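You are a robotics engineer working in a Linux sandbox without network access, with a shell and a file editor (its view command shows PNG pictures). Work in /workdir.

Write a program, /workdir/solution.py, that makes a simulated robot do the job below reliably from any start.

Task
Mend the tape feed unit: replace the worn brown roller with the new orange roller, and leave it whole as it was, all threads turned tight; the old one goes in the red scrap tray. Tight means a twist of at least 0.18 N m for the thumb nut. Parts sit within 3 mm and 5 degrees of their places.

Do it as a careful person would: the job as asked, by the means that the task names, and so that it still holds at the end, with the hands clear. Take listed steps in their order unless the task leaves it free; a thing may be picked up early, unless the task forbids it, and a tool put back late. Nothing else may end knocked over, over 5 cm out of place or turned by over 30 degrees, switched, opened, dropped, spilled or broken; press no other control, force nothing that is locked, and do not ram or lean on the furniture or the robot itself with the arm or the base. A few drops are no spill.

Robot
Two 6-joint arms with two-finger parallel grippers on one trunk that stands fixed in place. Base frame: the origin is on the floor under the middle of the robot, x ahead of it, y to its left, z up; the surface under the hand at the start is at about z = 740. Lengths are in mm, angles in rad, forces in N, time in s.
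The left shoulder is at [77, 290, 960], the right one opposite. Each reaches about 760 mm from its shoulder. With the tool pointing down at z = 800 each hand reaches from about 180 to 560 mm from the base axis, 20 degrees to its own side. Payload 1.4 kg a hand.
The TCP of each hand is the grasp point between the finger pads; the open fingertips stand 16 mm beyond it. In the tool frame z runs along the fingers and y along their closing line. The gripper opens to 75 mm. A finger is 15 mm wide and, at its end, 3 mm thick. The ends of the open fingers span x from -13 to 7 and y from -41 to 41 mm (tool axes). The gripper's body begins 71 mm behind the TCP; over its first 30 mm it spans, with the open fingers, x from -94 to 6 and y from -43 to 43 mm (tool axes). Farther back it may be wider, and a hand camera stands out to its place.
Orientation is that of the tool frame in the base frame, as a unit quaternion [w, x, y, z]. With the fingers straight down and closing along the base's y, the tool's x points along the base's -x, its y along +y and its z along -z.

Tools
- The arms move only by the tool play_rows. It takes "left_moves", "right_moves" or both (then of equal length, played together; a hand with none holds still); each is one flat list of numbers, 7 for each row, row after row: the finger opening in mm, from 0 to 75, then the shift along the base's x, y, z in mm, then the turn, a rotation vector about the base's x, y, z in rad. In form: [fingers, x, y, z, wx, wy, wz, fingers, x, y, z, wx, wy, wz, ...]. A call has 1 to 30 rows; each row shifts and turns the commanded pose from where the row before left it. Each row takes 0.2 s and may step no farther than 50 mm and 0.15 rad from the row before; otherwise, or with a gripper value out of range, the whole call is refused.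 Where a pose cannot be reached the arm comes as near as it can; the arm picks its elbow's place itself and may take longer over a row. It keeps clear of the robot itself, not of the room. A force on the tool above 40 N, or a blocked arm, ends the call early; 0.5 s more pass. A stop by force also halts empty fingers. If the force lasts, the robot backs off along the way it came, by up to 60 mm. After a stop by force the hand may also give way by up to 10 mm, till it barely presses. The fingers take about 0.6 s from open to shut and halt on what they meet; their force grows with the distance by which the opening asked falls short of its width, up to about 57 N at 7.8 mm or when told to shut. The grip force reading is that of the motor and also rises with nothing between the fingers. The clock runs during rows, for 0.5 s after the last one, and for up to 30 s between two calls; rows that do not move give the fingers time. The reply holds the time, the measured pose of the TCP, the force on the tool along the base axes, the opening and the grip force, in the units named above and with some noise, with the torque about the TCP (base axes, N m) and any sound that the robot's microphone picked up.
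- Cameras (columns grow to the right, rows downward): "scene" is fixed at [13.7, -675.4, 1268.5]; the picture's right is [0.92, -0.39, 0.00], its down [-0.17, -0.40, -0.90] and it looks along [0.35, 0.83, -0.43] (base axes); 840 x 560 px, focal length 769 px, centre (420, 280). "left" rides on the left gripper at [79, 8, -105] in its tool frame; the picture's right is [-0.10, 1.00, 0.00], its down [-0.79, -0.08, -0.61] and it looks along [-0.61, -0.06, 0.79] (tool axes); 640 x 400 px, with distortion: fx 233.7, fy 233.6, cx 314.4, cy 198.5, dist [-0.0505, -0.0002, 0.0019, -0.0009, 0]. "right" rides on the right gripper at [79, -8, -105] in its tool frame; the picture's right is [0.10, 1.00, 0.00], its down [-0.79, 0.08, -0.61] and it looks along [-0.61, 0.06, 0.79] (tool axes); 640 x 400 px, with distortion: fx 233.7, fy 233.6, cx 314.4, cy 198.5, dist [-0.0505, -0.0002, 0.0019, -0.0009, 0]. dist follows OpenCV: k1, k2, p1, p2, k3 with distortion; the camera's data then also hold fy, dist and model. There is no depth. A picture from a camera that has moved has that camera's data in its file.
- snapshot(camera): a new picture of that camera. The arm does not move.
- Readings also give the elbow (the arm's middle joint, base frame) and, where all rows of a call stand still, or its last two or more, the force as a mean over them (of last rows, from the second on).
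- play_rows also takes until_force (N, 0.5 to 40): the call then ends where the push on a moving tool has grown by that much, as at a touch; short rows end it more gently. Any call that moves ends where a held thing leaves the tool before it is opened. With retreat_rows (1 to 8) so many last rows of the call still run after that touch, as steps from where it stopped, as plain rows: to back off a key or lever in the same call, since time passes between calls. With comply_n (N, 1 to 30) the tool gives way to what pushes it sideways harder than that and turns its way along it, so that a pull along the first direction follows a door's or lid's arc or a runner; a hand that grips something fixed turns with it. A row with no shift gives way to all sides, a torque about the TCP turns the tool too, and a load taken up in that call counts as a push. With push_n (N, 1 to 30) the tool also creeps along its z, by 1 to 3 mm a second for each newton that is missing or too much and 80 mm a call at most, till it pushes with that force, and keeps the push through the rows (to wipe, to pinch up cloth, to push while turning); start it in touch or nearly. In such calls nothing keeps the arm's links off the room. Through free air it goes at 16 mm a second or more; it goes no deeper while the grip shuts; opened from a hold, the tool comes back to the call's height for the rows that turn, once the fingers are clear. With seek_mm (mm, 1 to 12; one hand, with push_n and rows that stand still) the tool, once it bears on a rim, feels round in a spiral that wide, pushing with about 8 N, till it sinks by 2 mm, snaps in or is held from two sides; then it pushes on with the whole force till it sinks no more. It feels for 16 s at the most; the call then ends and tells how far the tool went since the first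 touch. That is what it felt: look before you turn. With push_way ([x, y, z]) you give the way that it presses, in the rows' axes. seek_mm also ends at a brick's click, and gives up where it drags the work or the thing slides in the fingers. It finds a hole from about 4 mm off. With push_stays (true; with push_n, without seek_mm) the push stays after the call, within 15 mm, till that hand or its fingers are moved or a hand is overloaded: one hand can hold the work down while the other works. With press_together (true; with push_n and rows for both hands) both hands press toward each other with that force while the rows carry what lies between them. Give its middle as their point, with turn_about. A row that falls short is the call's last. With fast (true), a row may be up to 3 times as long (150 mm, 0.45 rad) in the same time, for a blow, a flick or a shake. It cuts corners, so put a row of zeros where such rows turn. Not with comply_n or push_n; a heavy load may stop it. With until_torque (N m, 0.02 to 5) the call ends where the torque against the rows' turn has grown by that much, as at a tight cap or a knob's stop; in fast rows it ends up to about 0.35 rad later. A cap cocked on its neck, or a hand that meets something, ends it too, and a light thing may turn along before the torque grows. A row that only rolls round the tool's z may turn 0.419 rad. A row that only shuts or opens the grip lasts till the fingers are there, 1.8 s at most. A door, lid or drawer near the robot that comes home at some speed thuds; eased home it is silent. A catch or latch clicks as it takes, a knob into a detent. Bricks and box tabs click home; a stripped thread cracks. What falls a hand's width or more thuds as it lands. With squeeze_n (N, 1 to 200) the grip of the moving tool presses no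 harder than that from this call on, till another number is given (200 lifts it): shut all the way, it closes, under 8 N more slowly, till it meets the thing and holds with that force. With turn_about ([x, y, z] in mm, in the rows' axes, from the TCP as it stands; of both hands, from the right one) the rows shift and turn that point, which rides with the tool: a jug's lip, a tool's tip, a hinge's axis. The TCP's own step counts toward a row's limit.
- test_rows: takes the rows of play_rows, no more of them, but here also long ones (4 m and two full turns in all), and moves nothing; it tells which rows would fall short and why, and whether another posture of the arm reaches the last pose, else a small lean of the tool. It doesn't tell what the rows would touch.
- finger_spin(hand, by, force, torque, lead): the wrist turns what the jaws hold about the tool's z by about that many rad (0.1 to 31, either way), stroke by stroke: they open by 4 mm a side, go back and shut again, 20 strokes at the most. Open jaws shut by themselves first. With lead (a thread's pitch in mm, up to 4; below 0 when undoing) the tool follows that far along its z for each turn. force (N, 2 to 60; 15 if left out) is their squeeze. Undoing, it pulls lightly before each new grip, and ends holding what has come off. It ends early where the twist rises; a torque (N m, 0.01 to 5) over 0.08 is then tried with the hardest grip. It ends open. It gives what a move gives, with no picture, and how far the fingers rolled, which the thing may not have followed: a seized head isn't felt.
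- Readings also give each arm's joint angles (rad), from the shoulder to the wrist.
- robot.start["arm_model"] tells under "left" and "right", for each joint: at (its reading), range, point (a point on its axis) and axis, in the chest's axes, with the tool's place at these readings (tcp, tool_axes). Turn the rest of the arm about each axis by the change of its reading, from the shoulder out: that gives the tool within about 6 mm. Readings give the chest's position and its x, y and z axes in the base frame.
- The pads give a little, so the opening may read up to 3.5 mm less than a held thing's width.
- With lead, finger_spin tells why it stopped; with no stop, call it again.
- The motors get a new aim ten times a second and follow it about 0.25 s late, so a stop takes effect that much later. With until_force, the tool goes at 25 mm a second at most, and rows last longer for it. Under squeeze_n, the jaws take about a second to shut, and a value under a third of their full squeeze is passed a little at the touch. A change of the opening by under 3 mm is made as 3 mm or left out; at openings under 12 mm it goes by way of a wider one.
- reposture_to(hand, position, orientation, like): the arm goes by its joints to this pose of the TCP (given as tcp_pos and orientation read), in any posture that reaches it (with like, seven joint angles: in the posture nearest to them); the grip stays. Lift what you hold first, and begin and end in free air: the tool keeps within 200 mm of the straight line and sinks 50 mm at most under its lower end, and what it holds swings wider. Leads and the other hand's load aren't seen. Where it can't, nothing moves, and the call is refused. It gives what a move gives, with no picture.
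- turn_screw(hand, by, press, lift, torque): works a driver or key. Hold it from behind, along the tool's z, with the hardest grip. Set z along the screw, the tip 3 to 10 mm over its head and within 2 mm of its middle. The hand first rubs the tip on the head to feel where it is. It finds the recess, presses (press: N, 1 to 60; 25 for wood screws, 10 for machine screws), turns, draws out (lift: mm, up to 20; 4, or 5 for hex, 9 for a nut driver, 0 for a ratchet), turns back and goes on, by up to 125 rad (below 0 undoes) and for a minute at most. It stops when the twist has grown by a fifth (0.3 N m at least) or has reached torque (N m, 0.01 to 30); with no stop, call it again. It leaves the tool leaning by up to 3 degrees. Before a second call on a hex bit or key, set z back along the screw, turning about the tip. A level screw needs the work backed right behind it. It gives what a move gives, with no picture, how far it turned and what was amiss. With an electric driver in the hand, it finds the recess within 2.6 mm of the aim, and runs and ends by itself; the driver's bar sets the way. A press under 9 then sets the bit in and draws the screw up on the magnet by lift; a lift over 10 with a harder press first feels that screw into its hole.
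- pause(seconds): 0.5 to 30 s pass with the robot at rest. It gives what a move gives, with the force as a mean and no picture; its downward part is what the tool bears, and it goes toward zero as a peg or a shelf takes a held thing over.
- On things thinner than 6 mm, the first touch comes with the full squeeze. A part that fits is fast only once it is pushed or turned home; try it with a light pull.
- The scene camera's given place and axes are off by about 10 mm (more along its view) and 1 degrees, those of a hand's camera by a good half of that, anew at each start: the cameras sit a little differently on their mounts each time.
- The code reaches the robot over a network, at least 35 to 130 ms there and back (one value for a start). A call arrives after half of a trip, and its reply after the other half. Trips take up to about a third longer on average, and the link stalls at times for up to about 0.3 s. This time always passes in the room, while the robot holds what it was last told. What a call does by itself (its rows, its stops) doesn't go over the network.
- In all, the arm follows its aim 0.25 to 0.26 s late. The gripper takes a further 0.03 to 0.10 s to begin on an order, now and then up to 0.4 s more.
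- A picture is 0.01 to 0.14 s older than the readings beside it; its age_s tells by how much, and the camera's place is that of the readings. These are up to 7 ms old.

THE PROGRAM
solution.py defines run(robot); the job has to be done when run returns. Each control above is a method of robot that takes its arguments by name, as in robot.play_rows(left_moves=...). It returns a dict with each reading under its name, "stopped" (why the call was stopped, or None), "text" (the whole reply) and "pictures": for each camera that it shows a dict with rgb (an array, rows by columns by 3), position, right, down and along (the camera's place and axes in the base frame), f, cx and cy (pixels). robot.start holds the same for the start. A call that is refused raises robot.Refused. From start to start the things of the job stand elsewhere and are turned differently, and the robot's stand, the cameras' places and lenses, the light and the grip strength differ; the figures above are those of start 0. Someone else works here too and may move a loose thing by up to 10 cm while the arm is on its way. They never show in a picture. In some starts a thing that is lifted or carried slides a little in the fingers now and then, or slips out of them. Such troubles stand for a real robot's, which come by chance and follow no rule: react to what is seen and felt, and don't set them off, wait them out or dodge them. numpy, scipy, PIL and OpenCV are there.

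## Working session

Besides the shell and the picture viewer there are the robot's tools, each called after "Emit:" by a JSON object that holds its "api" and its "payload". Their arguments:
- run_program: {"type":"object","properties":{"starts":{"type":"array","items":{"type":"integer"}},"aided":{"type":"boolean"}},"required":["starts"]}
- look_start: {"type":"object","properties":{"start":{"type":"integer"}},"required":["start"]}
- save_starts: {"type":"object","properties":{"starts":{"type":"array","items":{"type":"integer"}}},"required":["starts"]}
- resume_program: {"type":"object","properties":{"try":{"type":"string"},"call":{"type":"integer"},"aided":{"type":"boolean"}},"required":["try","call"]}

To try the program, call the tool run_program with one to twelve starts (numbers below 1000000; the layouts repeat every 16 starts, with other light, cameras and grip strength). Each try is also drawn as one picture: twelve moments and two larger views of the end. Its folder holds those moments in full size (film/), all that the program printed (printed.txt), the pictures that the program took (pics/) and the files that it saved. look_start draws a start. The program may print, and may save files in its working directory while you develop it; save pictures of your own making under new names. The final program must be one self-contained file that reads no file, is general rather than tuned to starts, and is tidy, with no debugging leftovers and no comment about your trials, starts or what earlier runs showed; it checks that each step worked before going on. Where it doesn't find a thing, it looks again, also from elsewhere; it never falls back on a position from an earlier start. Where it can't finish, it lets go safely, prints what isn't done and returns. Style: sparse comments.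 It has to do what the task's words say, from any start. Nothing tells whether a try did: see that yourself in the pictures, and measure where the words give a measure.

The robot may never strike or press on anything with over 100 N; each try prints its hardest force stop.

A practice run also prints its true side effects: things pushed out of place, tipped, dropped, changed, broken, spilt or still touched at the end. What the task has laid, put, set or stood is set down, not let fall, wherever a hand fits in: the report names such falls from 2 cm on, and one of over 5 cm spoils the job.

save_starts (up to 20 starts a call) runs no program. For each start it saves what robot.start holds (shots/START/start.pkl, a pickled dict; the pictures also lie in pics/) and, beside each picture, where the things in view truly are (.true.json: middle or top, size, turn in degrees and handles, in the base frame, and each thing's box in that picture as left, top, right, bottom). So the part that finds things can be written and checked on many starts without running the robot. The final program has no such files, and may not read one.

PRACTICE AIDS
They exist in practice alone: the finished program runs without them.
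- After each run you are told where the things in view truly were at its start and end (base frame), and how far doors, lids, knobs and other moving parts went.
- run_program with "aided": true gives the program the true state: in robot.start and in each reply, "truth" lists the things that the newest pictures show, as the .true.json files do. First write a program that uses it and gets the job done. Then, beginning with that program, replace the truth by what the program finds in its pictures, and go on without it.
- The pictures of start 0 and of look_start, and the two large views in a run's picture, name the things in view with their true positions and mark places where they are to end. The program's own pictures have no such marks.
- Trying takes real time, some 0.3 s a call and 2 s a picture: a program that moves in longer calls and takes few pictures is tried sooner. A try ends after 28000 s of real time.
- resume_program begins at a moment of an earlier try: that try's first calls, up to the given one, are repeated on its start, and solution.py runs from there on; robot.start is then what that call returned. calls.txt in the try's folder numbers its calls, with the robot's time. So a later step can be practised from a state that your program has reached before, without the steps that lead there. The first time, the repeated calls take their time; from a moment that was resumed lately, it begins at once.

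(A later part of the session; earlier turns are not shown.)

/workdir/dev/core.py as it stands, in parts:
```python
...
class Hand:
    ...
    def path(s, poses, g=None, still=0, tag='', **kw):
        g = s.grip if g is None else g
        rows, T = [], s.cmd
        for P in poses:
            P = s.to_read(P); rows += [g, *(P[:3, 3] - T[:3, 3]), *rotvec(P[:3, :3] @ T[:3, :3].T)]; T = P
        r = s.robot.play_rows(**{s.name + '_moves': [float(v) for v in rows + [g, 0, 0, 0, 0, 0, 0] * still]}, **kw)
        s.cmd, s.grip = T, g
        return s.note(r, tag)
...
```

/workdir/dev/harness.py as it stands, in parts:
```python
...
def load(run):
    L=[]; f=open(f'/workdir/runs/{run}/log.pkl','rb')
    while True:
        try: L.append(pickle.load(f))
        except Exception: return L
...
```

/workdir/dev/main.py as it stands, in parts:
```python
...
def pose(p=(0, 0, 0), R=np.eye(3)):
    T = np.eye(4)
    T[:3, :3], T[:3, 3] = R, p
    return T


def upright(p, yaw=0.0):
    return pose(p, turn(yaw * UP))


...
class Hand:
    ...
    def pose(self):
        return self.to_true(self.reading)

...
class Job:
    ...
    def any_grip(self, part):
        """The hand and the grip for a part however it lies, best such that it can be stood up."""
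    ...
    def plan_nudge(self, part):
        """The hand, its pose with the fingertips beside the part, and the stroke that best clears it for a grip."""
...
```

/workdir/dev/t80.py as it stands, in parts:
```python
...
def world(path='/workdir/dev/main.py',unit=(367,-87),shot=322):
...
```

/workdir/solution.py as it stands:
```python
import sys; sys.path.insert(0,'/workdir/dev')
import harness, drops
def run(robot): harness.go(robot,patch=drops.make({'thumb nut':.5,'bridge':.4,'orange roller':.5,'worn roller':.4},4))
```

Emit:
{"api": "run_program", "payload": {"starts": [336,337,339,340,343,344,347,348,349,351], "aided": true}}

```text
start 336: the program ran to its end; ended at 858 s after 485 calls; force stops 0; side effects: none; picture: runs/072_start336/film.png
truly, at the start (base frame, mm): blue pinch roller middle [367.0, -53.0, 794.0], turned -90.0 degrees; orange roller middle [273.0, 4.0, 751.0], turned 21.0 degrees; bearing bridge middle [367.0, -37.0, 814.0], turned -90.0 degrees; thumb nut middle [367.0, 25.0, 826.0], turned -90.0 degrees; thumb nut middle [367.0, -99.0, 826.0], turned -90.0 degrees; worn brown roller middle [367.0, -20.0, 791.0], turned -90.0 degrees; red scrap tray inside top [417.0, 263.0, 744.0], turned -87.0 degrees; red scrap tray middle [417.0, 263.0, 757.0], turned -87.0 degrees; leaflet middle [566.0, -110.0, 873.0], turned -94.0 degrees
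truly, at the end (base frame, mm): blue pinch roller middle [367.0, -53.0, 794.0], turned -90.0 degrees; orange roller middle [367.0, -20.0, 791.0], turned 81.0 degrees; bearing bridge middle [367.0, -37.0, 814.0], turned -90.0 degrees; thumb nut middle [367.0, 25.0, 826.0], turned -99.0 degrees; thumb nut middle [367.0, -99.0, 826.0], turned 29.0 degrees; worn brown roller middle [419.0, 266.0, 755.0], turned -90.0 degrees; red scrap tray inside top [417.0, 263.0, 744.0], turned -87.0 degrees; red scrap tray middle [417.0, 263.0, 757.0], turned -87.0 degrees; leaflet middle [566.0, -110.0, 873.0], turned -94.0 degrees
Trying FORCED DROP of thumb nut at [-11. -97.  73.] #42
Trying again: the thumb nut slipped out of the fingers.
Trying again: the thumb nut slipped out of the fingers.
Trying FORCED DROP of bridge at [-45. -79.  81.] #102
Trying again: the bridge slipped out of the fingers.
Trying again: the thumb nut cannot be picked.
Trying again: the fingers missed the thumb nut.
Trying again: the fingers missed the thumb nut.
Trying FORCED DROP of thumb nut at [ -78. -271.   71.] #275
Trying again: the thumb nut slipped out of the fingers.
Trying again: the fingers missed the thumb nut.
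Trying again: the fingers missed the thumb nut.
Trying FORCED DROP of thumb nut at [ -64. -210.   54.] #326
Trying again: the thumb nut slipped out of the fingers.

start 337: the program ran to its end; ended at 590 s after 359 calls; force stops 0; side effects: none; picture: runs/072_start337/film.png
truly, at the start (base frame, mm): blue pinch roller middle [467.0, -3.0, 794.0], turned -90.0 degrees; orange roller middle [363.0, -53.0, 751.0], turned -35.0 degrees; bearing bridge middle [467.0, 13.0, 814.0], turned -90.0 degrees; thumb nut middle [467.0, 75.0, 826.0], turned -90.0 degrees; thumb nut middle [467.0, -49.0, 826.0], turned -90.0 degrees; worn brown roller middle [467.0, 30.0, 791.0], turned -90.0 degrees; red scrap tray inside top [517.0, 313.0, 744.0], turned -87.0 degrees; red scrap tray middle [517.0, 313.0, 757.0], turned -87.0 degrees; leaflet middle [709.0, 57.0, 873.0], turned -89.0 degrees
truly, at the end (base frame, mm): blue pinch roller middle [467.0, -3.0, 794.0], turned -90.0 degrees; orange roller middle [467.0, 30.0, 791.0], turned -138.0 degrees; bearing bridge middle [467.0, 14.0, 814.0], turned -90.0 degrees; thumb nut middle [467.0, 75.0, 826.0], turned -27.0 degrees; thumb nut middle [467.0, -49.0, 826.0], turned -86.0 degrees; worn brown roller middle [516.0, 317.0, 755.0], turned -75.0 degrees; red scrap tray inside top [517.0, 313.0, 744.0], turned -87.0 degrees; red scrap tray middle [517.0, 313.0, 757.0], turned -87.0 degrees
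Trying FORCED DROP of thumb nut at [-30. 148. -31.] #89
Trying again: the thumb nut slipped out of the fingers.
Trying FORCED DROP of bridge at [-118.   75.  -31.] #105
Trying again: the bridge slipped out of the fingers.
Trying FORCED DROP of orange roller at [-94. -57.  72.] #142
Trying again: the orange roller slipped out of the fingers.
Trying FORCED DROP of orange roller at [-87. -50.  72.] #157
Trying again: the orange roller slipped out of the fingers.

start 339: the program ran to its end; ended at 658 s after 407 calls; force stops 0; side effects: none; picture: runs/072_start339/film.png
truly, at the start (base frame, mm): blue pinch roller middle [367.0, -103.0, 794.0], turned -90.0 degrees; orange roller middle [237.0, -138.0, 751.0], turned 128.0 degrees; bearing bridge middle [367.0, -87.0, 814.0], turned -90.0 degrees; thumb nut middle [367.0, -25.0, 826.0], turned -90.0 degrees; thumb nut middle [367.0, -149.0, 826.0], turned -90.0 degrees; worn brown roller middle [367.0, -70.0, 791.0], turned -90.0 degrees; red scrap tray inside top [417.0, 213.0, 744.0], turned -87.0 degrees; red scrap tray middle [417.0, 213.0, 757.0], turned -87.0 degrees; leaflet middle [648.0, -213.0, 873.0], turned -97.0 degrees
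truly, at the end (base frame, mm): blue pinch roller middle [367.0, -103.0, 794.0], turned -90.0 degrees; orange roller middle [367.0, -70.0, 791.0], turned 126.0 degrees; bearing bridge middle [367.0, -87.0, 814.0], turned -90.0 degrees; thumb nut middle [367.0, -25.0, 826.0], turned 132.0 degrees; thumb nut middle [367.0, -149.0, 826.0], turned -15.0 degrees; worn brown roller middle [418.0, 210.0, 755.0], turned -90.0 degrees; red scrap tray inside top [417.0, 213.0, 744.0], turned -87.0 degrees; red scrap tray middle [417.0, 213.0, 757.0], turned -87.0 degrees; leaflet middle [648.0, -213.0, 873.0], turned -97.0 degrees
Trying FORCED DROP of thumb nut at [-10.  89.  70.] #86
Trying again: the thumb nut slipped out of the fingers.
Trying FORCED DROP of bridge at [-76.  89.  79.] #102
Trying again: the bridge slipped out of the fingers.
Trying FORCED DROP of worn roller at [ 48. 282. -27.] #122
Trying FORCED DROP of orange roller at [-129.  -51.   14.] #138
Trying again: the orange roller slipped out of the fingers.

start 340: the program ran to its end; ended at 560 s after 330 calls; force stops 0; side effects: none; picture: runs/072_start340/film.png
truly, at the start (base frame, mm): blue pinch roller middle [367.0, -3.0, 794.0], turned -90.0 degrees; orange roller middle [284.0, -74.0, 751.0], turned -79.0 degrees; bearing bridge middle [367.0, 13.0, 814.0], turned -90.0 degrees; thumb nut middle [367.0, 75.0, 826.0], turned -90.0 degrees; thumb nut middle [367.0, -49.0, 826.0], turned -90.0 degrees; worn brown roller middle [367.0, 30.0, 791.0], turned -90.0 degrees; red scrap tray inside top [417.0, 313.0, 744.0], turned -87.0 degrees; red scrap tray middle [417.0, 313.0, 757.0], turned -87.0 degrees; leaflet middle [659.0, 129.0, 873.0], turned -88.0 degrees
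truly, at the end (base frame, mm): blue pinch roller middle [367.0, -3.0, 794.0], turned -90.0 degrees; orange roller middle [367.0, 30.0, 791.0], turned -19.0 degrees; bearing bridge middle [367.0, 13.0, 814.0], turned -90.0 degrees; thumb nut middle [367.0, 75.0, 826.0], turned -101.0 degrees; thumb nut middle [367.0, -49.0, 826.0], turned 77.0 degrees; worn brown roller middle [421.0, 316.0, 755.0], turned -90.0 degrees; red scrap tray inside top [417.0, 313.0, 744.0], turned -87.0 degrees; red scrap tray middle [417.0, 313.0, 757.0], turned -87.0 degrees
Trying FORCED DROP of thumb nut at [ 0. 62. 67.] #281
Trying again: the thumb nut slipped out of the fingers.

start 343: the program ran to its end; ended at 562 s after 337 calls; force stops 0; side effects: none; picture: runs/072_start343/film.png
truly, at the start (base frame, mm): blue pinch roller middle [417.0, -3.0, 794.0], turned -90.0 degrees; orange roller middle [370.0, -294.0, 751.0], turned 101.0 degrees; bearing bridge middle [417.0, 13.0, 814.0], turned -90.0 degrees; thumb nut middle [417.0, 75.0, 826.0], turned -90.0 degrees; thumb nut middle [417.0, -49.0, 826.0], turned -90.0 degrees; worn brown roller middle [417.0, 30.0, 791.0], turned -90.0 degrees; red scrap tray inside top [467.0, 313.0, 744.0], turned -87.0 degrees; red scrap tray middle [467.0, 313.0, 757.0], turned -87.0 degrees; leaflet middle [687.0, -106.0, 873.0], turned -69.0 degrees
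truly, at the end (base frame, mm): 
Trying FORCED DROP of thumb nut at [ -32. -150.    5.] #41
Trying again: the thumb nut slipped out of the fingers.
Trying FORCED DROP of thumb nut at [-30. 149. -29.] #81
Trying FORCED DROP of bridge at [-106.   -0.  -33.] #100
Trying FORCED DROP of orange roller at [ 0. 18. 47.] #146
Trying again: the orange roller slipped out of the fingers.

start 344: the program ran to its end; ended at 331 s after 212 calls; force stops 0; side effects: feed worn was dropped, not set down; picture: runs/072_start344/film.png
truly, at the start (base frame, mm): blue pinch roller middle [417.0, -103.0, 794.0], turned -90.0 degrees; orange roller middle [366.0, -224.0, 751.0], turned 106.0 degrees; bearing bridge middle [417.0, -87.0, 814.0], turned -90.0 degrees; thumb nut middle [417.0, -25.0, 826.0], turned -90.0 degrees; thumb nut middle [417.0, -149.0, 826.0], turned -90.0 degrees; worn brown roller middle [417.0, -70.0, 791.0], turned -90.0 degrees; red scrap tray inside top [467.0, 213.0, 744.0], turned -87.0 degrees; red scrap tray middle [467.0, 213.0, 757.0], turned -87.0 degrees; leaflet middle [657.0, -206.0, 873.0], turned -82.0 degrees
truly, at the end (base frame, mm): blue pinch roller middle [417.0, -103.0, 794.0], turned -91.0 degrees; orange roller middle [417.0, -70.0, 791.0], turned -89.0 degrees; bearing bridge middle [447.0, -107.0, 784.0], turned -96.0 degrees; thumb nut middle [367.0, 13.0, 748.0], turned 20.0 degrees; thumb nut middle [432.0, -287.0, 748.0], turned -94.0 degrees; worn brown roller middle [471.0, 220.0, 755.0], turned -44.0 degrees; red scrap tray inside top [467.0, 214.0, 744.0], turned -87.0 degrees; red scrap tray middle [467.0, 214.0, 757.0], turned -87.0 degrees; leaflet middle [657.0, -206.0, 873.0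], turned -82.0 degrees
Trying FORCED DROP of thumb nut at [-25. 132.  74.] #85
Trying again: the thumb nut slipped out of the fingers.
Trying FORCED DROP of worn roller at [ 21. 144.  74.] #120
Trying again: the worn roller slipped out of the fingers.
Trying FORCED DROP of worn roller at [ 51. 303.  74.] #135
Trying again: the worn roller slipped out of the fingers.
Trying FORCED DROP of bridge at [ 2. -1. 74.] #186
Trying again: the bridge slipped out of the fingers.
Trying again: no hand gets at the bridge.
Trying again: no hand gets at the bridge.
Trying again: no hand gets at the bridge.
Trying again: no hand gets at the bridge.
Trying again: no hand gets at the bridge.
Trying again: no hand gets at the bridge.
Trying again: no hand gets at the bridge.
Stopped, because too many setbacks. Not done: put the bridge back; screw the first thumb nut tight; screw the second thumb nut tight.

start 347: the program ran to its end; ended at 460 s after 300 calls; force stops 0; side effects: feed nut1 on the floor; picture: runs/072_start347/film.png
truly, at the start (base frame, mm): blue pinch roller middle [367.0, -53.0, 794.0], turned -90.0 degrees; orange roller middle [290.0, -173.0, 751.0], turned 109.0 degrees; bearing bridge middle [367.0, -37.0, 814.0], turned -90.0 degrees; thumb nut middle [367.0, 25.0, 826.0], turned -90.0 degrees; thumb nut middle [367.0, -99.0, 826.0], turned -90.0 degrees; worn brown roller middle [367.0, -20.0, 791.0], turned -90.0 degrees; red scrap tray inside top [417.0, 263.0, 744.0], turned -87.0 degrees; leaflet middle [542.0, -140.0, 873.0], turned -96.0 degrees; red scrap tray middle [417.0, 263.0, 757.0], turned -87.0 degrees
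truly, at the end (base frame, mm): blue pinch roller middle [367.0, -53.0, 794.0], turned -90.0 degrees; orange roller middle [367.0, -20.0, 791.0], turned 121.0 degrees; bearing bridge middle [367.0, -37.0, 814.0], turned -90.0 degrees; thumb nut middle [338.0, 113.0, 748.0], turned -64.0 degrees; worn brown roller middle [422.0, 259.0, 755.0], turned -90.0 degrees; red scrap tray inside top [420.0, 263.0, 744.0], turned -87.0 degrees; red scrap tray middle [420.0, 263.0, 757.0], turned -87.0 degrees; leaflet middle [558.0, -141.0, 873.0], turned -98.0 degrees
Trying FORCED DROP of orange roller at [-0. 15. 62.] #149
Trying again: the orange roller slipped out of the fingers.
Trying FORCED DROP of orange roller at [ 22. -27.  77.] #170
Trying again: the orange roller slipped out of the fingers.
Trying FORCED DROP of thumb nut at [   3. -120.   71.] #251
Trying again: the thumb nut slipped out of the fingers.
Stopped, because the thumb nut is nowhere to be seen. Not done: screw the first thumb nut tight; screw the second thumb nut tight.

start 348: the program ran to its end; ended at 642 s after 402 calls; force stops 0; side effects: feed worn was dropped, not set down; picture: runs/072_start348/film.png
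truly, at the start (base frame, mm): blue pinch roller middle [467.0, -153.0, 794.0], turned -90.0 degrees; orange roller middle [453.0, -289.0, 751.0], turned 117.0 degrees; bearing bridge middle [467.0, -137.0, 814.0], turned -90.0 degrees; thumb nut middle [467.0, -75.0, 826.0], turned -90.0 degrees; thumb nut middle [467.0, -199.0, 826.0], turned -90.0 degrees; worn brown roller middle [467.0, -120.0, 791.0], turned -90.0 degrees; red scrap tray inside top [517.0, 163.0, 744.0], turned -87.0 degrees; leaflet middle [641.0, -170.0, 873.0], turned -84.0 degrees; red scrap tray middle [517.0, 163.0, 757.0], turned -87.0 degrees
truly, at the end (base frame, mm): blue pinch roller middle [467.0, -153.0, 794.0], turned -90.0 degrees; orange roller middle [467.0, -120.0, 791.0], turned -153.0 degrees; bearing bridge middle [467.0, -137.0, 814.0], turned -90.0 degrees; thumb nut middle [467.0, -75.0, 826.0], turned -6.0 degrees; thumb nut middle [467.0, -199.0, 826.0], turned -21.0 degrees; worn brown roller middle [518.0, 166.0, 755.0], turned 64.0 degrees; red scrap tray inside top [517.0, 163.0, 744.0], turned -87.0 degrees; red scrap tray middle [517.0, 163.0, 757.0], turned -87.0 degrees; leaflet middle [641.0, -170.0, 873.0], turned -84.0 degrees
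Trying FORCED DROP of thumb nut at [-32. 152.  74.] #84
Trying again: the thumb nut slipped out of the fingers.
Trying FORCED DROP of worn roller at [-107.  147.   74.] #120
Trying again: the worn roller slipped out of the fingers.
Trying FORCED DROP of worn roller at [-14. 318.  75.] #169
Trying again: the worn roller slipped out of the fingers.
Trying FORCED DROP of worn roller at [ 50. 306.  75.] #185
Trying again: the worn roller slipped out of the fingers.
Trying again: the thumb nut slipped out of the fingers.

start 349: the program ran to its end; ended at 669 s after 431 calls; force stops 0; side effects: feed worn was dropped, not set down; picture: runs/072_start349/film.png
truly, at the start (base frame, mm): blue pinch roller middle [467.0, -103.0, 794.0], turned -90.0 degrees; orange roller middle [427.0, -425.0, 751.0], turned -115.0 degrees; bearing bridge middle [467.0, -87.0, 814.0], turned -90.0 degrees; thumb nut middle [467.0, -25.0, 826.0], turned -90.0 degrees; thumb nut middle [467.0, -149.0, 826.0], turned -90.0 degrees; worn brown roller middle [467.0, -70.0, 791.0], turned -90.0 degrees; red scrap tray inside top [517.0, 213.0, 744.0], turned -87.0 degrees; red scrap tray middle [517.0, 213.0, 757.0], turned -87.0 degrees
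truly, at the end (base frame, mm): blue pinch roller middle [467.0, -103.0, 794.0], turned -90.0 degrees; orange roller middle [467.0, -70.0, 791.0], turned -25.0 degrees; bearing bridge middle [467.0, -87.0, 814.0], turned -90.0 degrees; thumb nut middle [467.0, -25.0, 826.0], turned -46.0 degrees; thumb nut middle [467.0, -149.0, 826.0], turned 68.0 degrees; worn brown roller middle [499.0, 255.0, 760.0], turned 101.0 degrees; red scrap tray inside top [517.0, 214.0, 744.0], turned -87.0 degrees; red scrap tray middle [517.0, 214.0, 757.0], turned -87.0 degrees
Trying FORCED DROP of bridge at [-105.    0.  -29.] #109
Trying again: the bridge slipped out of the fingers.
Trying FORCED DROP of worn roller at [-113.  115.   73.] #125
Trying again: the worn roller slipped out of the fingers.
Trying FORCED DROP of worn roller at [  1. 243.  74.] #140
Trying again: the worn roller slipped out of the fingers.
Trying FORCED DROP of bridge at [-104.   -0.   17.] #190
Trying again: the bridge slipped out of the fingers.

start 351: the program ran to its end; ended at 651 s after 407 calls; force stops 0; side effects: none; picture: runs/072_start351/film.png
truly, at the start (base frame, mm): blue pinch roller middle [367.0, 47.0, 794.0], turned -90.0 degrees; orange roller middle [215.0, 18.0, 751.0], turned -36.0 degrees; bearing bridge middle [367.0, 63.0, 814.0], turned -90.0 degrees; thumb nut middle [367.0, 125.0, 826.0], turned -90.0 degrees; thumb nut middle [367.0, 1.0, 826.0], turned -90.0 degrees; worn brown roller middle [367.0, 80.0, 791.0], turned -90.0 degrees; red scrap tray inside top [417.0, 363.0, 744.0], turned -87.0 degrees; red scrap tray middle [417.0, 363.0, 757.0], turned -87.0 degrees; leaflet middle [656.0, 37.0, 873.0], turned -79.0 degrees
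truly, at the end (base frame, mm): blue pinch roller middle [367.0, 47.0, 794.0], turned -90.0 degrees; orange roller middle [367.0, 80.0, 791.0], turned -6.0 degrees; bearing bridge middle [367.0, 63.0, 814.0], turned -90.0 degrees; thumb nut middle [367.0, 125.0, 826.0], turned 102.0 degrees; thumb nut middle [367.0, 1.0, 826.0], turned -1.0 degrees; worn brown roller middle [412.0, 373.0, 755.0], turned -74.0 degrees; red scrap tray inside top [417.0, 363.0, 744.0], turned -87.0 degrees; red scrap tray middle [417.0, 363.0, 757.0], turned -87.0 degrees
Trying FORCED DROP of thumb nut at [ -24. -143.   73.] #243
Trying again: the thumb nut slipped out of the fingers.
Trying FORCED DROP of thumb nut at [ -24. -144.   70.] #256
Trying again: the thumb nut slipped out of the fingers.
Trying FORCED DROP of thumb nut at [ -25. -143.   70.] #269
Trying again: the thumb nut slipped out of the fingers.
Trying FORCED DROP of thumb nut at [ -1. -61.  52.] #293
Trying again: the thumb nut slipped out of the fingers.
```

```bash
cd /workdir && python - <<'E'
import sys; sys.path.insert(0,'dev')
import harness
L=harness.load('072_start347'); last=None
for i,(n,k,r) in enumerate(L):
    for t in r.get('truth') or []:
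        if t['name']=='leaflet' and t['centre']!=last: print(i,t); last=t['centre']
E
sed -n '/FORCED DROP of thumb nut/,$p' runs/072_start347/details.txt | grep -v "lift None" | cut -c1-170 | grep -v "look\|spot" | head -40
```

```text
0 {'name': 'leaflet', 'centre': [542.0, -140.0, 873.0], 'size': [420.0, 193.0, 265.0], 'yaw': -96.0, 'tilt': 0, 'foot_top_z': [740.0, 1005.0]}
163 {'name': 'leaflet', 'centre': [544.0, -140.0, 873.0], 'size': [420.0, 193.0, 265.0], 'yaw': -96.0, 'tilt': 0, 'foot_top_z': [740.0, 1005.0]}
165 {'name': 'leaflet', 'centre': [550.0, -140.0, 873.0], 'size': [420.0, 193.0, 265.0], 'yaw': -98.0, 'tilt': 0, 'foot_top_z': [740.0, 1005.0]}
166 {'name': 'leaflet', 'centre': [553.0, -140.0, 873.0], 'size': [420.0, 193.0, 265.0], 'yaw': -98.0, 'tilt': 0, 'foot_top_z': [740.0, 1005.0]}
183 {'name': 'leaflet', 'centre': [557.0, -141.0, 873.0], 'size': [420.0, 193.0, 265.0], 'yaw': -98.0, 'tilt': 0, 'foot_top_z': [740.0, 1005.0]}
184 {'name': 'leaflet', 'centre': [558.0, -141.0, 873.0], 'size': [420.0, 193.0, 265.0], 'yaw': -98.0, 'tilt': 0, 'foot_top_z': [740.0, 1005.0]}
Trying FORCED DROP of thumb nut at [   3. -120.   71.] #251
#252 364.2 r move<travel pad [ 377.6 -150.6  863.8] yaw 59 F [-0.6 -1.3 -0.7] tq -0.04 g 31.3   heard: thud
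#253 365.6 r move<travel pad [ 377.5 -150.4  863.7] yaw 59 F [-1.2  0.   0.1] tq -0.06 g 0.8   heard: thud, thud
Trying again: the thumb nut slipped out of the fingers.
#254 366.6 r release<recover pad [ 377.4 -150.3  863.8] yaw 59 F [-0.2 -0.2  0. ] tq -0.02 g 39.7  
#255 367.3 r move<recover pad [ 377.4 -150.3  863.8] yaw 59 F [0.5 0.  0.6] tq 0.02 g 39.7  
#257 370.0 r move<travel pad [ 379.4 -151.1  919.4] yaw 1 F [4.4 1.7 1.5] tq 0.06 g 39.7  
#259 374.9 r move<travel pad [ 407.9 -151.6  920. ] yaw 97 F [-5.1 -1.8 -1.3] tq -0.02 g 39.7  
#261 380.9 r move<travel pad [317.  -19.7 920.7] yaw 0 F [-1.1 -1.8 -1.2] tq 0.03 g 39.7  
#263 385.4 r move<travel pad [ 315.7 -281.2  919.4] yaw -0 F [-2.  -0.3 -0.7] tq -0.05 g 39.7  
#265 389.0 r move<travel pad [ 438.1 -150.8  920.6] yaw 97 F [-4.6 -2.  -1.3] tq -0.03 g 39.7  
#267 395.4 r move<travel pad [ 311.3 -129.1  970.6] yaw 1 F [3.7 2.  0.9] tq 0.05 g 39.7  
#269 398.4 r move<travel pad [384.9 -58.7 970.6] yaw 0 F [-6.  -4.1 -2.3] tq 0.02 g 39.7  
#271 402.2 r move<travel pad [ 301.1 -380.5  970.3] yaw -0 F [-0.5 -0.4 -0.6] tq -0.07 g 39.7  
#273 404.9 r move<travel pad [ 239.3 -199.7  970.5] yaw 0 F [1.7 0.8 1.3] tq 0.07 g 39.7  
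#275 409.2 r move<travel pad [ 401.2 -150.8  969.6] yaw 68 F [-3.1 -0.4 -0.7] tq 0.0 g 39.7  
#277 412.8 r move<travel pad [ 418.3 -377.8  970.1] yaw 0 F [-5.4  0.5 -0.5] tq 0.0 g 39.7  
#279 416.1 r move<travel pad [330.4  -0.1 968.5] yaw 46 F [-4.1 -3.8 -2.4] tq 0.05 g 39.7  
#281 420.6 r move<travel pad [ 301.1 -383.4  969.3] yaw -0 F [-3.1  0.3 -1.5] tq -0.02 g 39.7  
#282 423.8 l move<travel pad [317.3 -22.4 920.3] yaw -0 F [-3.7  4.2 -1.9] tq -0.03 g 46.2  
#284 427.5 l move<travel pad [308.8 129.8 970.5] yaw 0 F [ 3.3 -2.5  1.3] tq 0.01 g 46.2  
#286 432.0 l move<travel pad [383.5  60.2 970.8] yaw -0 F [-4.4  4.  -1.6] tq -0.05 g 46.2  
#288 436.9 l move<travel pad [301.1 377.9 969.1] yaw 0 F [-3.3 -0.6 -2.1] tq 0.04 g 46.2  
#290 440.8 l move<travel pad [240.6 201.5 968.3] yaw -0 F [-3.5  1.9 -2.6] tq -0.01 g 46.2  
#292 444.6 l move<travel pad [401.4 151.3 969.1] yaw -68 F [-4.9  1.8 -3.1] tq 0.03 g 46.2  
#294 448.5 l move<travel pad [417.1 380.6 969.3] yaw -0 F [-4.  -0.6 -1.7] tq -0.02 g 46.2  
#296 453.0 l move<travel pad [332.7  -2.3 969.7] yaw -46 F [-3.7  4.1 -2.6] tq -0.05 g 46.2  
#298 455.9 l move<travel pad [424.7 260.5 880.3] yaw -90 F [-5.1  0.9 -1.5] tq 0.04 g 46.2  
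Stopped, because the thumb nut is nowhere to be seen. Not done: screw the first thumb nut tight; screw the second thumb nut tight.
#300 460.3 l move<travel pad [301.3 377.9 969.5] yaw -0 F [-0.1  1.5 -2.6] tq -0.04 g 46.2  
wall 748.4576342105865
```

View /workdir/runs/072_start347/film.png

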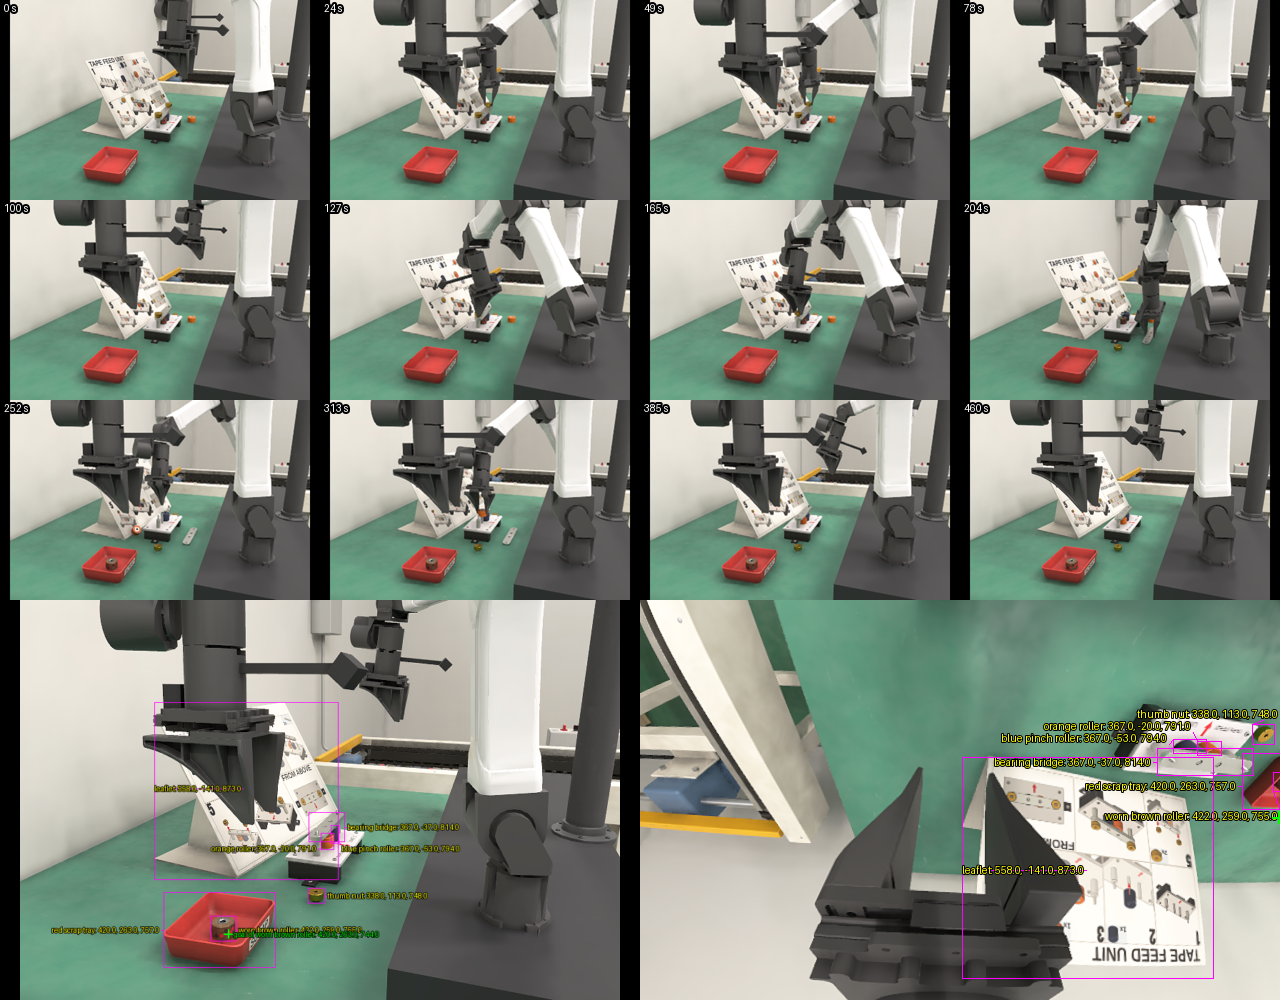

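```bash
cd /workdir && sed -n '/FORCED DROP of bridge/,$p' runs/072_start344/details.txt | cut -c1-200 | head -24; cat dev/t80.py | head -50; ls runs/072_start344/pics | tail -12 | tr '\n' ' '
```

```text
Trying FORCED DROP of bridge at [ 2. -1. 74.] #186
#187 293.4 r move<line_up pad [426.3 -86.5 859.8] yaw 90 F [ 3.9  2.2 -0.4] tq -0.03 g 32.7  
#188 295.0 r move<line_up pad [427.3 -85.2 860.8] yaw 90 F [0.2 0.  0. ] tq 0.02 g 0.0  
Trying again: the bridge slipped out of the fingers.
#189 296.1 r release<recover pad [427.2 -85.2 860.7] yaw 90 F [-0.6  0.2  0.2] tq -0.01 g 41.4  
#190 296.9 r move<recover pad [426.9 -84.8 862.5] yaw 90 F [-3.2 -3.1 -1.9] tq 0.07 g 41.4  
#191 look find<recover unit 1.00(1.00)/0.49 sighted True shift [ 4.9 -1.4  1.7] [ 2.  -0.8 -1.7]
     spot bridge True [16] brid 1.00(0.96)/0.88 brid 0.64(0.60)/0.90 brid 0.64(0.54)/0.90 [19.1 -5.1 25.9] err [0.1 0.1 0.3] tilt 32/32
#192 304.9 r move<travel pad [469.6  -3.2 864.3] yaw -59 F [ 0.1 -0.7 -1.1] tq -0.01 g 0.0  
#193 look nudge<shift<fetch unit 0.95(0.94)/1.00 sighted True shift [ 2.2 -1.8  1.9] [ 2.3 -1.2 -1.7]
     spot bridge True [16] brid 1.00(0.96)/1.00 brid 0.84(0.80)/1.00 brid 0.84(0.80)/1.00 [19.  -5.3 25.5] err [-0.  -0.3 -0.1] tilt 31/32
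#194 306.7 r move<nudge pad [467.   -2.4 824. ] yaw -60 F [-0.5  0.1  1. ] tq 0.07 g 0.0  
#195 look nudge<shift<fetch unit 0.80(0.79)/0.99 unit 0.80(0.79)/0.99 sighted True shift [ 2.9 -1.1  3.2] [ 2.5 -1.1 -1.6]
     spot bridge True [16] brid 1.00(0.96)/0.75 brid 0.87(0.83)/0.74 brid 0.87(0.81)/0.74 [19.  -5.  26.2] err [-0.   0.1  0.6] tilt 31/32
#196 308.2 r move<nudge pad [466.6  -2.9 796.8] yaw -60 F [-8.3 -4.6  0.9] tq 0.08 g 0.0  
#197 309.0 r sink<nudge pad [467.3  -2.7 794.3] yaw -60 F [-4.3 -2.3  0.4] tq 0.06 g 0.0  
#198 309.8 r sink<nudge pad [468.   -2.8 791.4] yaw -60 F [-1.1 -1.   2.4] tq 0.02 g 0.0  
#199 310.6 r sink<nudge pad [467.5  -2.9 788.4] yaw -60 F [0.2 0.2 3.4] tq 0.02 g 0.0  
#200 311.3 r sink<nudge pad [467.3  -2.8 787.9] yaw -60 F [-5.5 -4.2  4.7] tq -0.01 g 0.0  
#201 312.1 r sink<nudge pad [467.5  -2.8 788.2] yaw -60 F [-4.  -2.3  2.9] tq 0.01 g 0.0  
#202 314.1 r nudge<shift pad [465.1 -20.9 788.8] yaw -61 F [8.5 5.1 0.1] tq -0.02 g 0.0  
#203 316.0 r move<nudge pad [466.3 -20.1 861.6] yaw -61 F [ 6.7  3.8 -1.1] tq 0.04 g 0.0  
#204 317.4 r release<nudge pad [467.2 -19.7 862.1] yaw -61 F [-4.8 -2.9  0. ] tq 0.0 g 40.5  
#205 look find<nudge<shift unit 0.94(0.93)/0.84 sighted True shift [1.6 0.4 2.1] [ 1.9 -1.4 -1.6]
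import sys,pickle; sys.path.insert(0,'/workdir/dev')
import numpy as np, harness
np.set_printoptions(precision=2,suppress=True,linewidth=200)
def world(path='/workdir/dev/main.py',unit=(367,-87),shot=322):
    m=harness.module(path)
    class R: start=pickle.load(open(f'/workdir/shots/{shot}/start.pkl','rb'))
    j=m.Job(R); j.unit.pose=m.upright((*unit,m.PLATE))
    j.seat(j.bridge,0,m.BRIDGE_SEAT,m.STUD_TOP); j.seat(j.worn,m.AXLE,0,m.AXLE_TOP)
    for nut,y in zip(j.nuts,(-m.STUD,m.STUD)): j.seat(nut,y,m.NUT_SEAT,m.STUD_TOP)
    j.new.seat,j.new.entry=j.worn.seat,j.worn.entry
    j.tray.pose=m.upright((unit[0]+50,unit[1]+300,m.TABLE))
    for p in j.parts: p.mounted=False
    j.worn.pose=m.raised(j.tray.pose,4)
    j.nuts[0].pose=m.upright((unit[0]-30,unit[1]-150,m.TABLE)); j.nuts[1].pose=m.upright((unit[0]-30,unit[1]+150,m.TABLE))
    j.bridge.pose=m.upright((unit[0]-104,unit[1]+88,m.TABLE))
    j.room=np.minimum(m.CELLS[...,0]-150,200.)
    return m,j
if __name__=='__main__':
    m,j=world(); part=j.new
    for x in (195,185,178,172):
        part.pose=m.upright((x,-78,m.TABLE)); print('x',x,j.any_grip(part))
    part.pose=m.upright((178,-78,m.TABLE))
    for h in j.hands:
        G=m.grid(h.unwound(np.arange(24)*np.pi/12),np.radians([-60,-45,-30,-15,0,15,25,35]))
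        P=[part.grip_pose(*g) for g in G]; T=np.array(P)
        X=m.hand_points(46)@T[:,:3,:3].swapaxes(1,2)+T[:,None,:3,3]
        jm=h.arm.solve(T)[1]; ja=h.arm.solve(np.array([m.aloft(p) for p in P]))[1]; dk=m.box_gap(X,m.BODY[0]).min(1)
        ob=np.min([m.box_gap(X+3*m.UP,b).min(1) for b in j.obstacles([part])[1:]],0)
        for g,a,b,c,d,z in zip(G,jm,ja,dk,ob,X[...,2].min(1)):
            if c>-3: print(h.name,np.degrees(g).round(),'joints %.2f %.2f deck %.0f obst %.0f low %.0f'%(a,b,c,d,z))
217_right.json 217_right.png 219_right.json 219_right.png 225_right.json 225_right.png 228_right.json 228_right.png 230_right.json 230_right.png 240_right.json 240_right.png 
```

```bash
cd /workdir && sed -n '/^#205 look/,$p' runs/072_start344/details.txt | cut -c1-200 | head -8; cat > dev/t88.py <<'E'
import sys; sys.path.insert(0,'/workdir/dev')
import numpy as np, t80
for path in ('main_064','main'):
  for unit in ((417,-87),(467,13),(367,-37)):
    m,j=t80.world(f'/workdir/dev/{path}.py',unit); j.new.pose=j.new.seat; j.new.mounted=True; out=[]
    for x,y,w in ((30,-20,-6),(30,0,0),(30,20,6),(35,-10,0),(42,0,0),(-30,-20,6),(-30,0,0),(-30,20,-6),(-35,10,0),(-42,0,0)):
        j.bridge.pose=j.unit.pose@m.upright((x,y,0),np.radians(w))
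        g=j.any_grip(j.bridge)
        if g: out.append('grip')
        else:
            try: h,P,s=j.plan_nudge(j.bridge); out.append(f'n{s[:2].round()}')
            except m.Setback: out.append('NONE')
    print(path,unit,out)
E
python dev/t88.py
```

```text
#205 look find<nudge<shift unit 0.94(0.93)/0.84 sighted True shift [1.6 0.4 2.1] [ 1.9 -1.4 -1.6]
     spot bridge True [17] brid 0.94(0.91)/0.72 brid 0.45(0.43)/0.50 brid 0.45(0.39)/0.48 [113.9  10.9 -27.4] err [ 87.8  31.9 -31.4] tilt 90/0
Trying again: no hand gets at the bridge.
#206 319.8 r move<recover pad [467.8 -19.  866. ] yaw -61 F [-7.4 -3.9 -1.9] tq 0.03 g 40.5  
Trying again: no hand gets at the bridge.
#207 321.3 r move<recover pad [466.8 -19.  865.4] yaw -61 F [-3.4 -2.3 -1.8] tq 0.04 g 40.5  
Trying again: no hand gets at the bridge.
#208 322.8 r move<recover pad [466.5 -19.  865.1] yaw -61 F [4.1 1.8 0.6] tq 0.01 g 40.5  
main_064 (417, -87) ['n[ -3. -26.]', 'grip', 'n[-3. 26.]', 'grip', 'grip', 'n[  3. -26.]', 'grip', 'n[ 3. 26.]', 'grip', 'grip']
main_064 (467, 13) ['n[ -3. -26.]', 'grip', 'n[-3. 26.]', 'grip', 'grip', 'n[  3. -26.]', 'n[ 0. 26.]', 'n[ 3. 26.]', 'grip', 'grip']
main_064 (367, -37) ['n[ -3. -26.]', 'grip', 'n[-3. 26.]', 'grip', 'grip', 'n[  3. -26.]', 'grip', 'n[ 3. 26.]', 'grip', 'grip']
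main (417, -87) ['n[ -3. -26.]', 'grip', 'n[-3. 26.]', 'grip', 'grip', 'n[  3. -26.]', 'grip', 'n[ 3. 26.]', 'grip', 'grip']
main (467, 13) ['n[ -3. -26.]', 'grip', 'n[-3. 26.]', 'grip', 'grip', 'n[  3. -26.]', 'n[ 0. 26.]', 'n[ 3. 26.]', 'grip', 'grip']
main (367, -37) ['n[ -3. -26.]', 'grip', 'n[-3. 26.]', 'grip', 'grip', 'n[  3. -26.]', 'grip', 'n[ 3. 26.]', 'grip', 'grip']
```

View /workdir/runs/072_start344/pics/240_right.png

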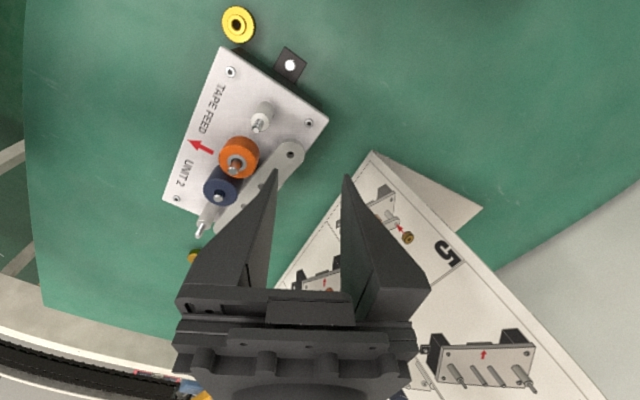

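```bash
cd /workdir && grep -H -B1 "spot bridge True.*tilt 90/" runs/0[4-7]*/details.txt | grep -v "^--" | sed 's/runs.//; s/.details.txt//' | awk '/look/{split($1,a,"#"); n=a[2]} /spot bridge/{print $1, n, $NF, $(NF-4),$(NF-3),$(NF-2)}' | head -30; nproc
```

```text
040_start69: 118 90/90 [-1.3 -0.6 0.1]
072_start344: 205 90/0 87.8 31.9 -31.4]
2
```

```bash
cd /workdir && grep -H "bridge.* 90/\|bridge.*/90\|bridge.*/8[0-9]" runs/*/details.txt | sed 's/runs.//; s/.details.txt//' | cut -c1-200 | head -12; grep -ln "on_edge\|OnEdge" dev/t*.py; cat runs/040_start69/solution.py; python - <<'E'
import sys,glob; sys.path.insert(0,'/workdir/dev')
import harness
for d in ('040_start69',):
    L=harness.load(d)
    print([(i,t['tilt']) for i,(n,k,r) in enumerate(L) if n=='snapshot' for t in r.get('truth') or [] if t['name']=='bearing bridge' and 60<t['tilt']<120])
E
```

```text
030_start69:     spot bridge True [8] brid 1.00(0.99)/1.00 brid 0.81(0.79)/0.75 brid 0.39(0.30)/0.67 [-80.3 123.6 -26.9] err [-1.2 -0.6  0.1] tilt 90/90
038_start69:     spot bridge True [8] brid 1.00(0.99)/1.00 brid 0.67(0.65)/0.75 brid 0.35(0.29)/0.68 [-80.3 123.5 -26.9] err [-1.2 -0.6  0.1] tilt 90/90
040_start69:     spot bridge True [8] brid 1.00(0.99)/1.00 brid 0.75(0.74)/0.75 brid 0.40(0.35)/0.67 [-80.3 123.6 -26.9] err [-1.3 -0.6  0.1] tilt 90/90
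072_start344:     spot bridge True [17] brid 0.94(0.91)/0.72 brid 0.45(0.43)/0.50 brid 0.45(0.39)/0.48 [113.9  10.9 -27.4] err [ 87.8  31.9 -31.4] tilt 90/0
dev/t55.py
import sys; sys.path.insert(0,'/workdir/dev')
import moved
def run(robot): moved.pick(robot,[('025_start69',109),('034_start112',182),('025_start67',119)],stop_after=5 if robot.start['time']<200 else 1)
[(3, 90), (5, 90), (7, 90), (9, 90), (11, 90), (13, 90), (16, 90), (18, 90), (24, 90), (34, 90), (36, 90), (38, 90), (44, 90), (46, 90), (48, 90), (50, 90), (64, 90), (68, 90), (70, 90), (72, 90)]
```

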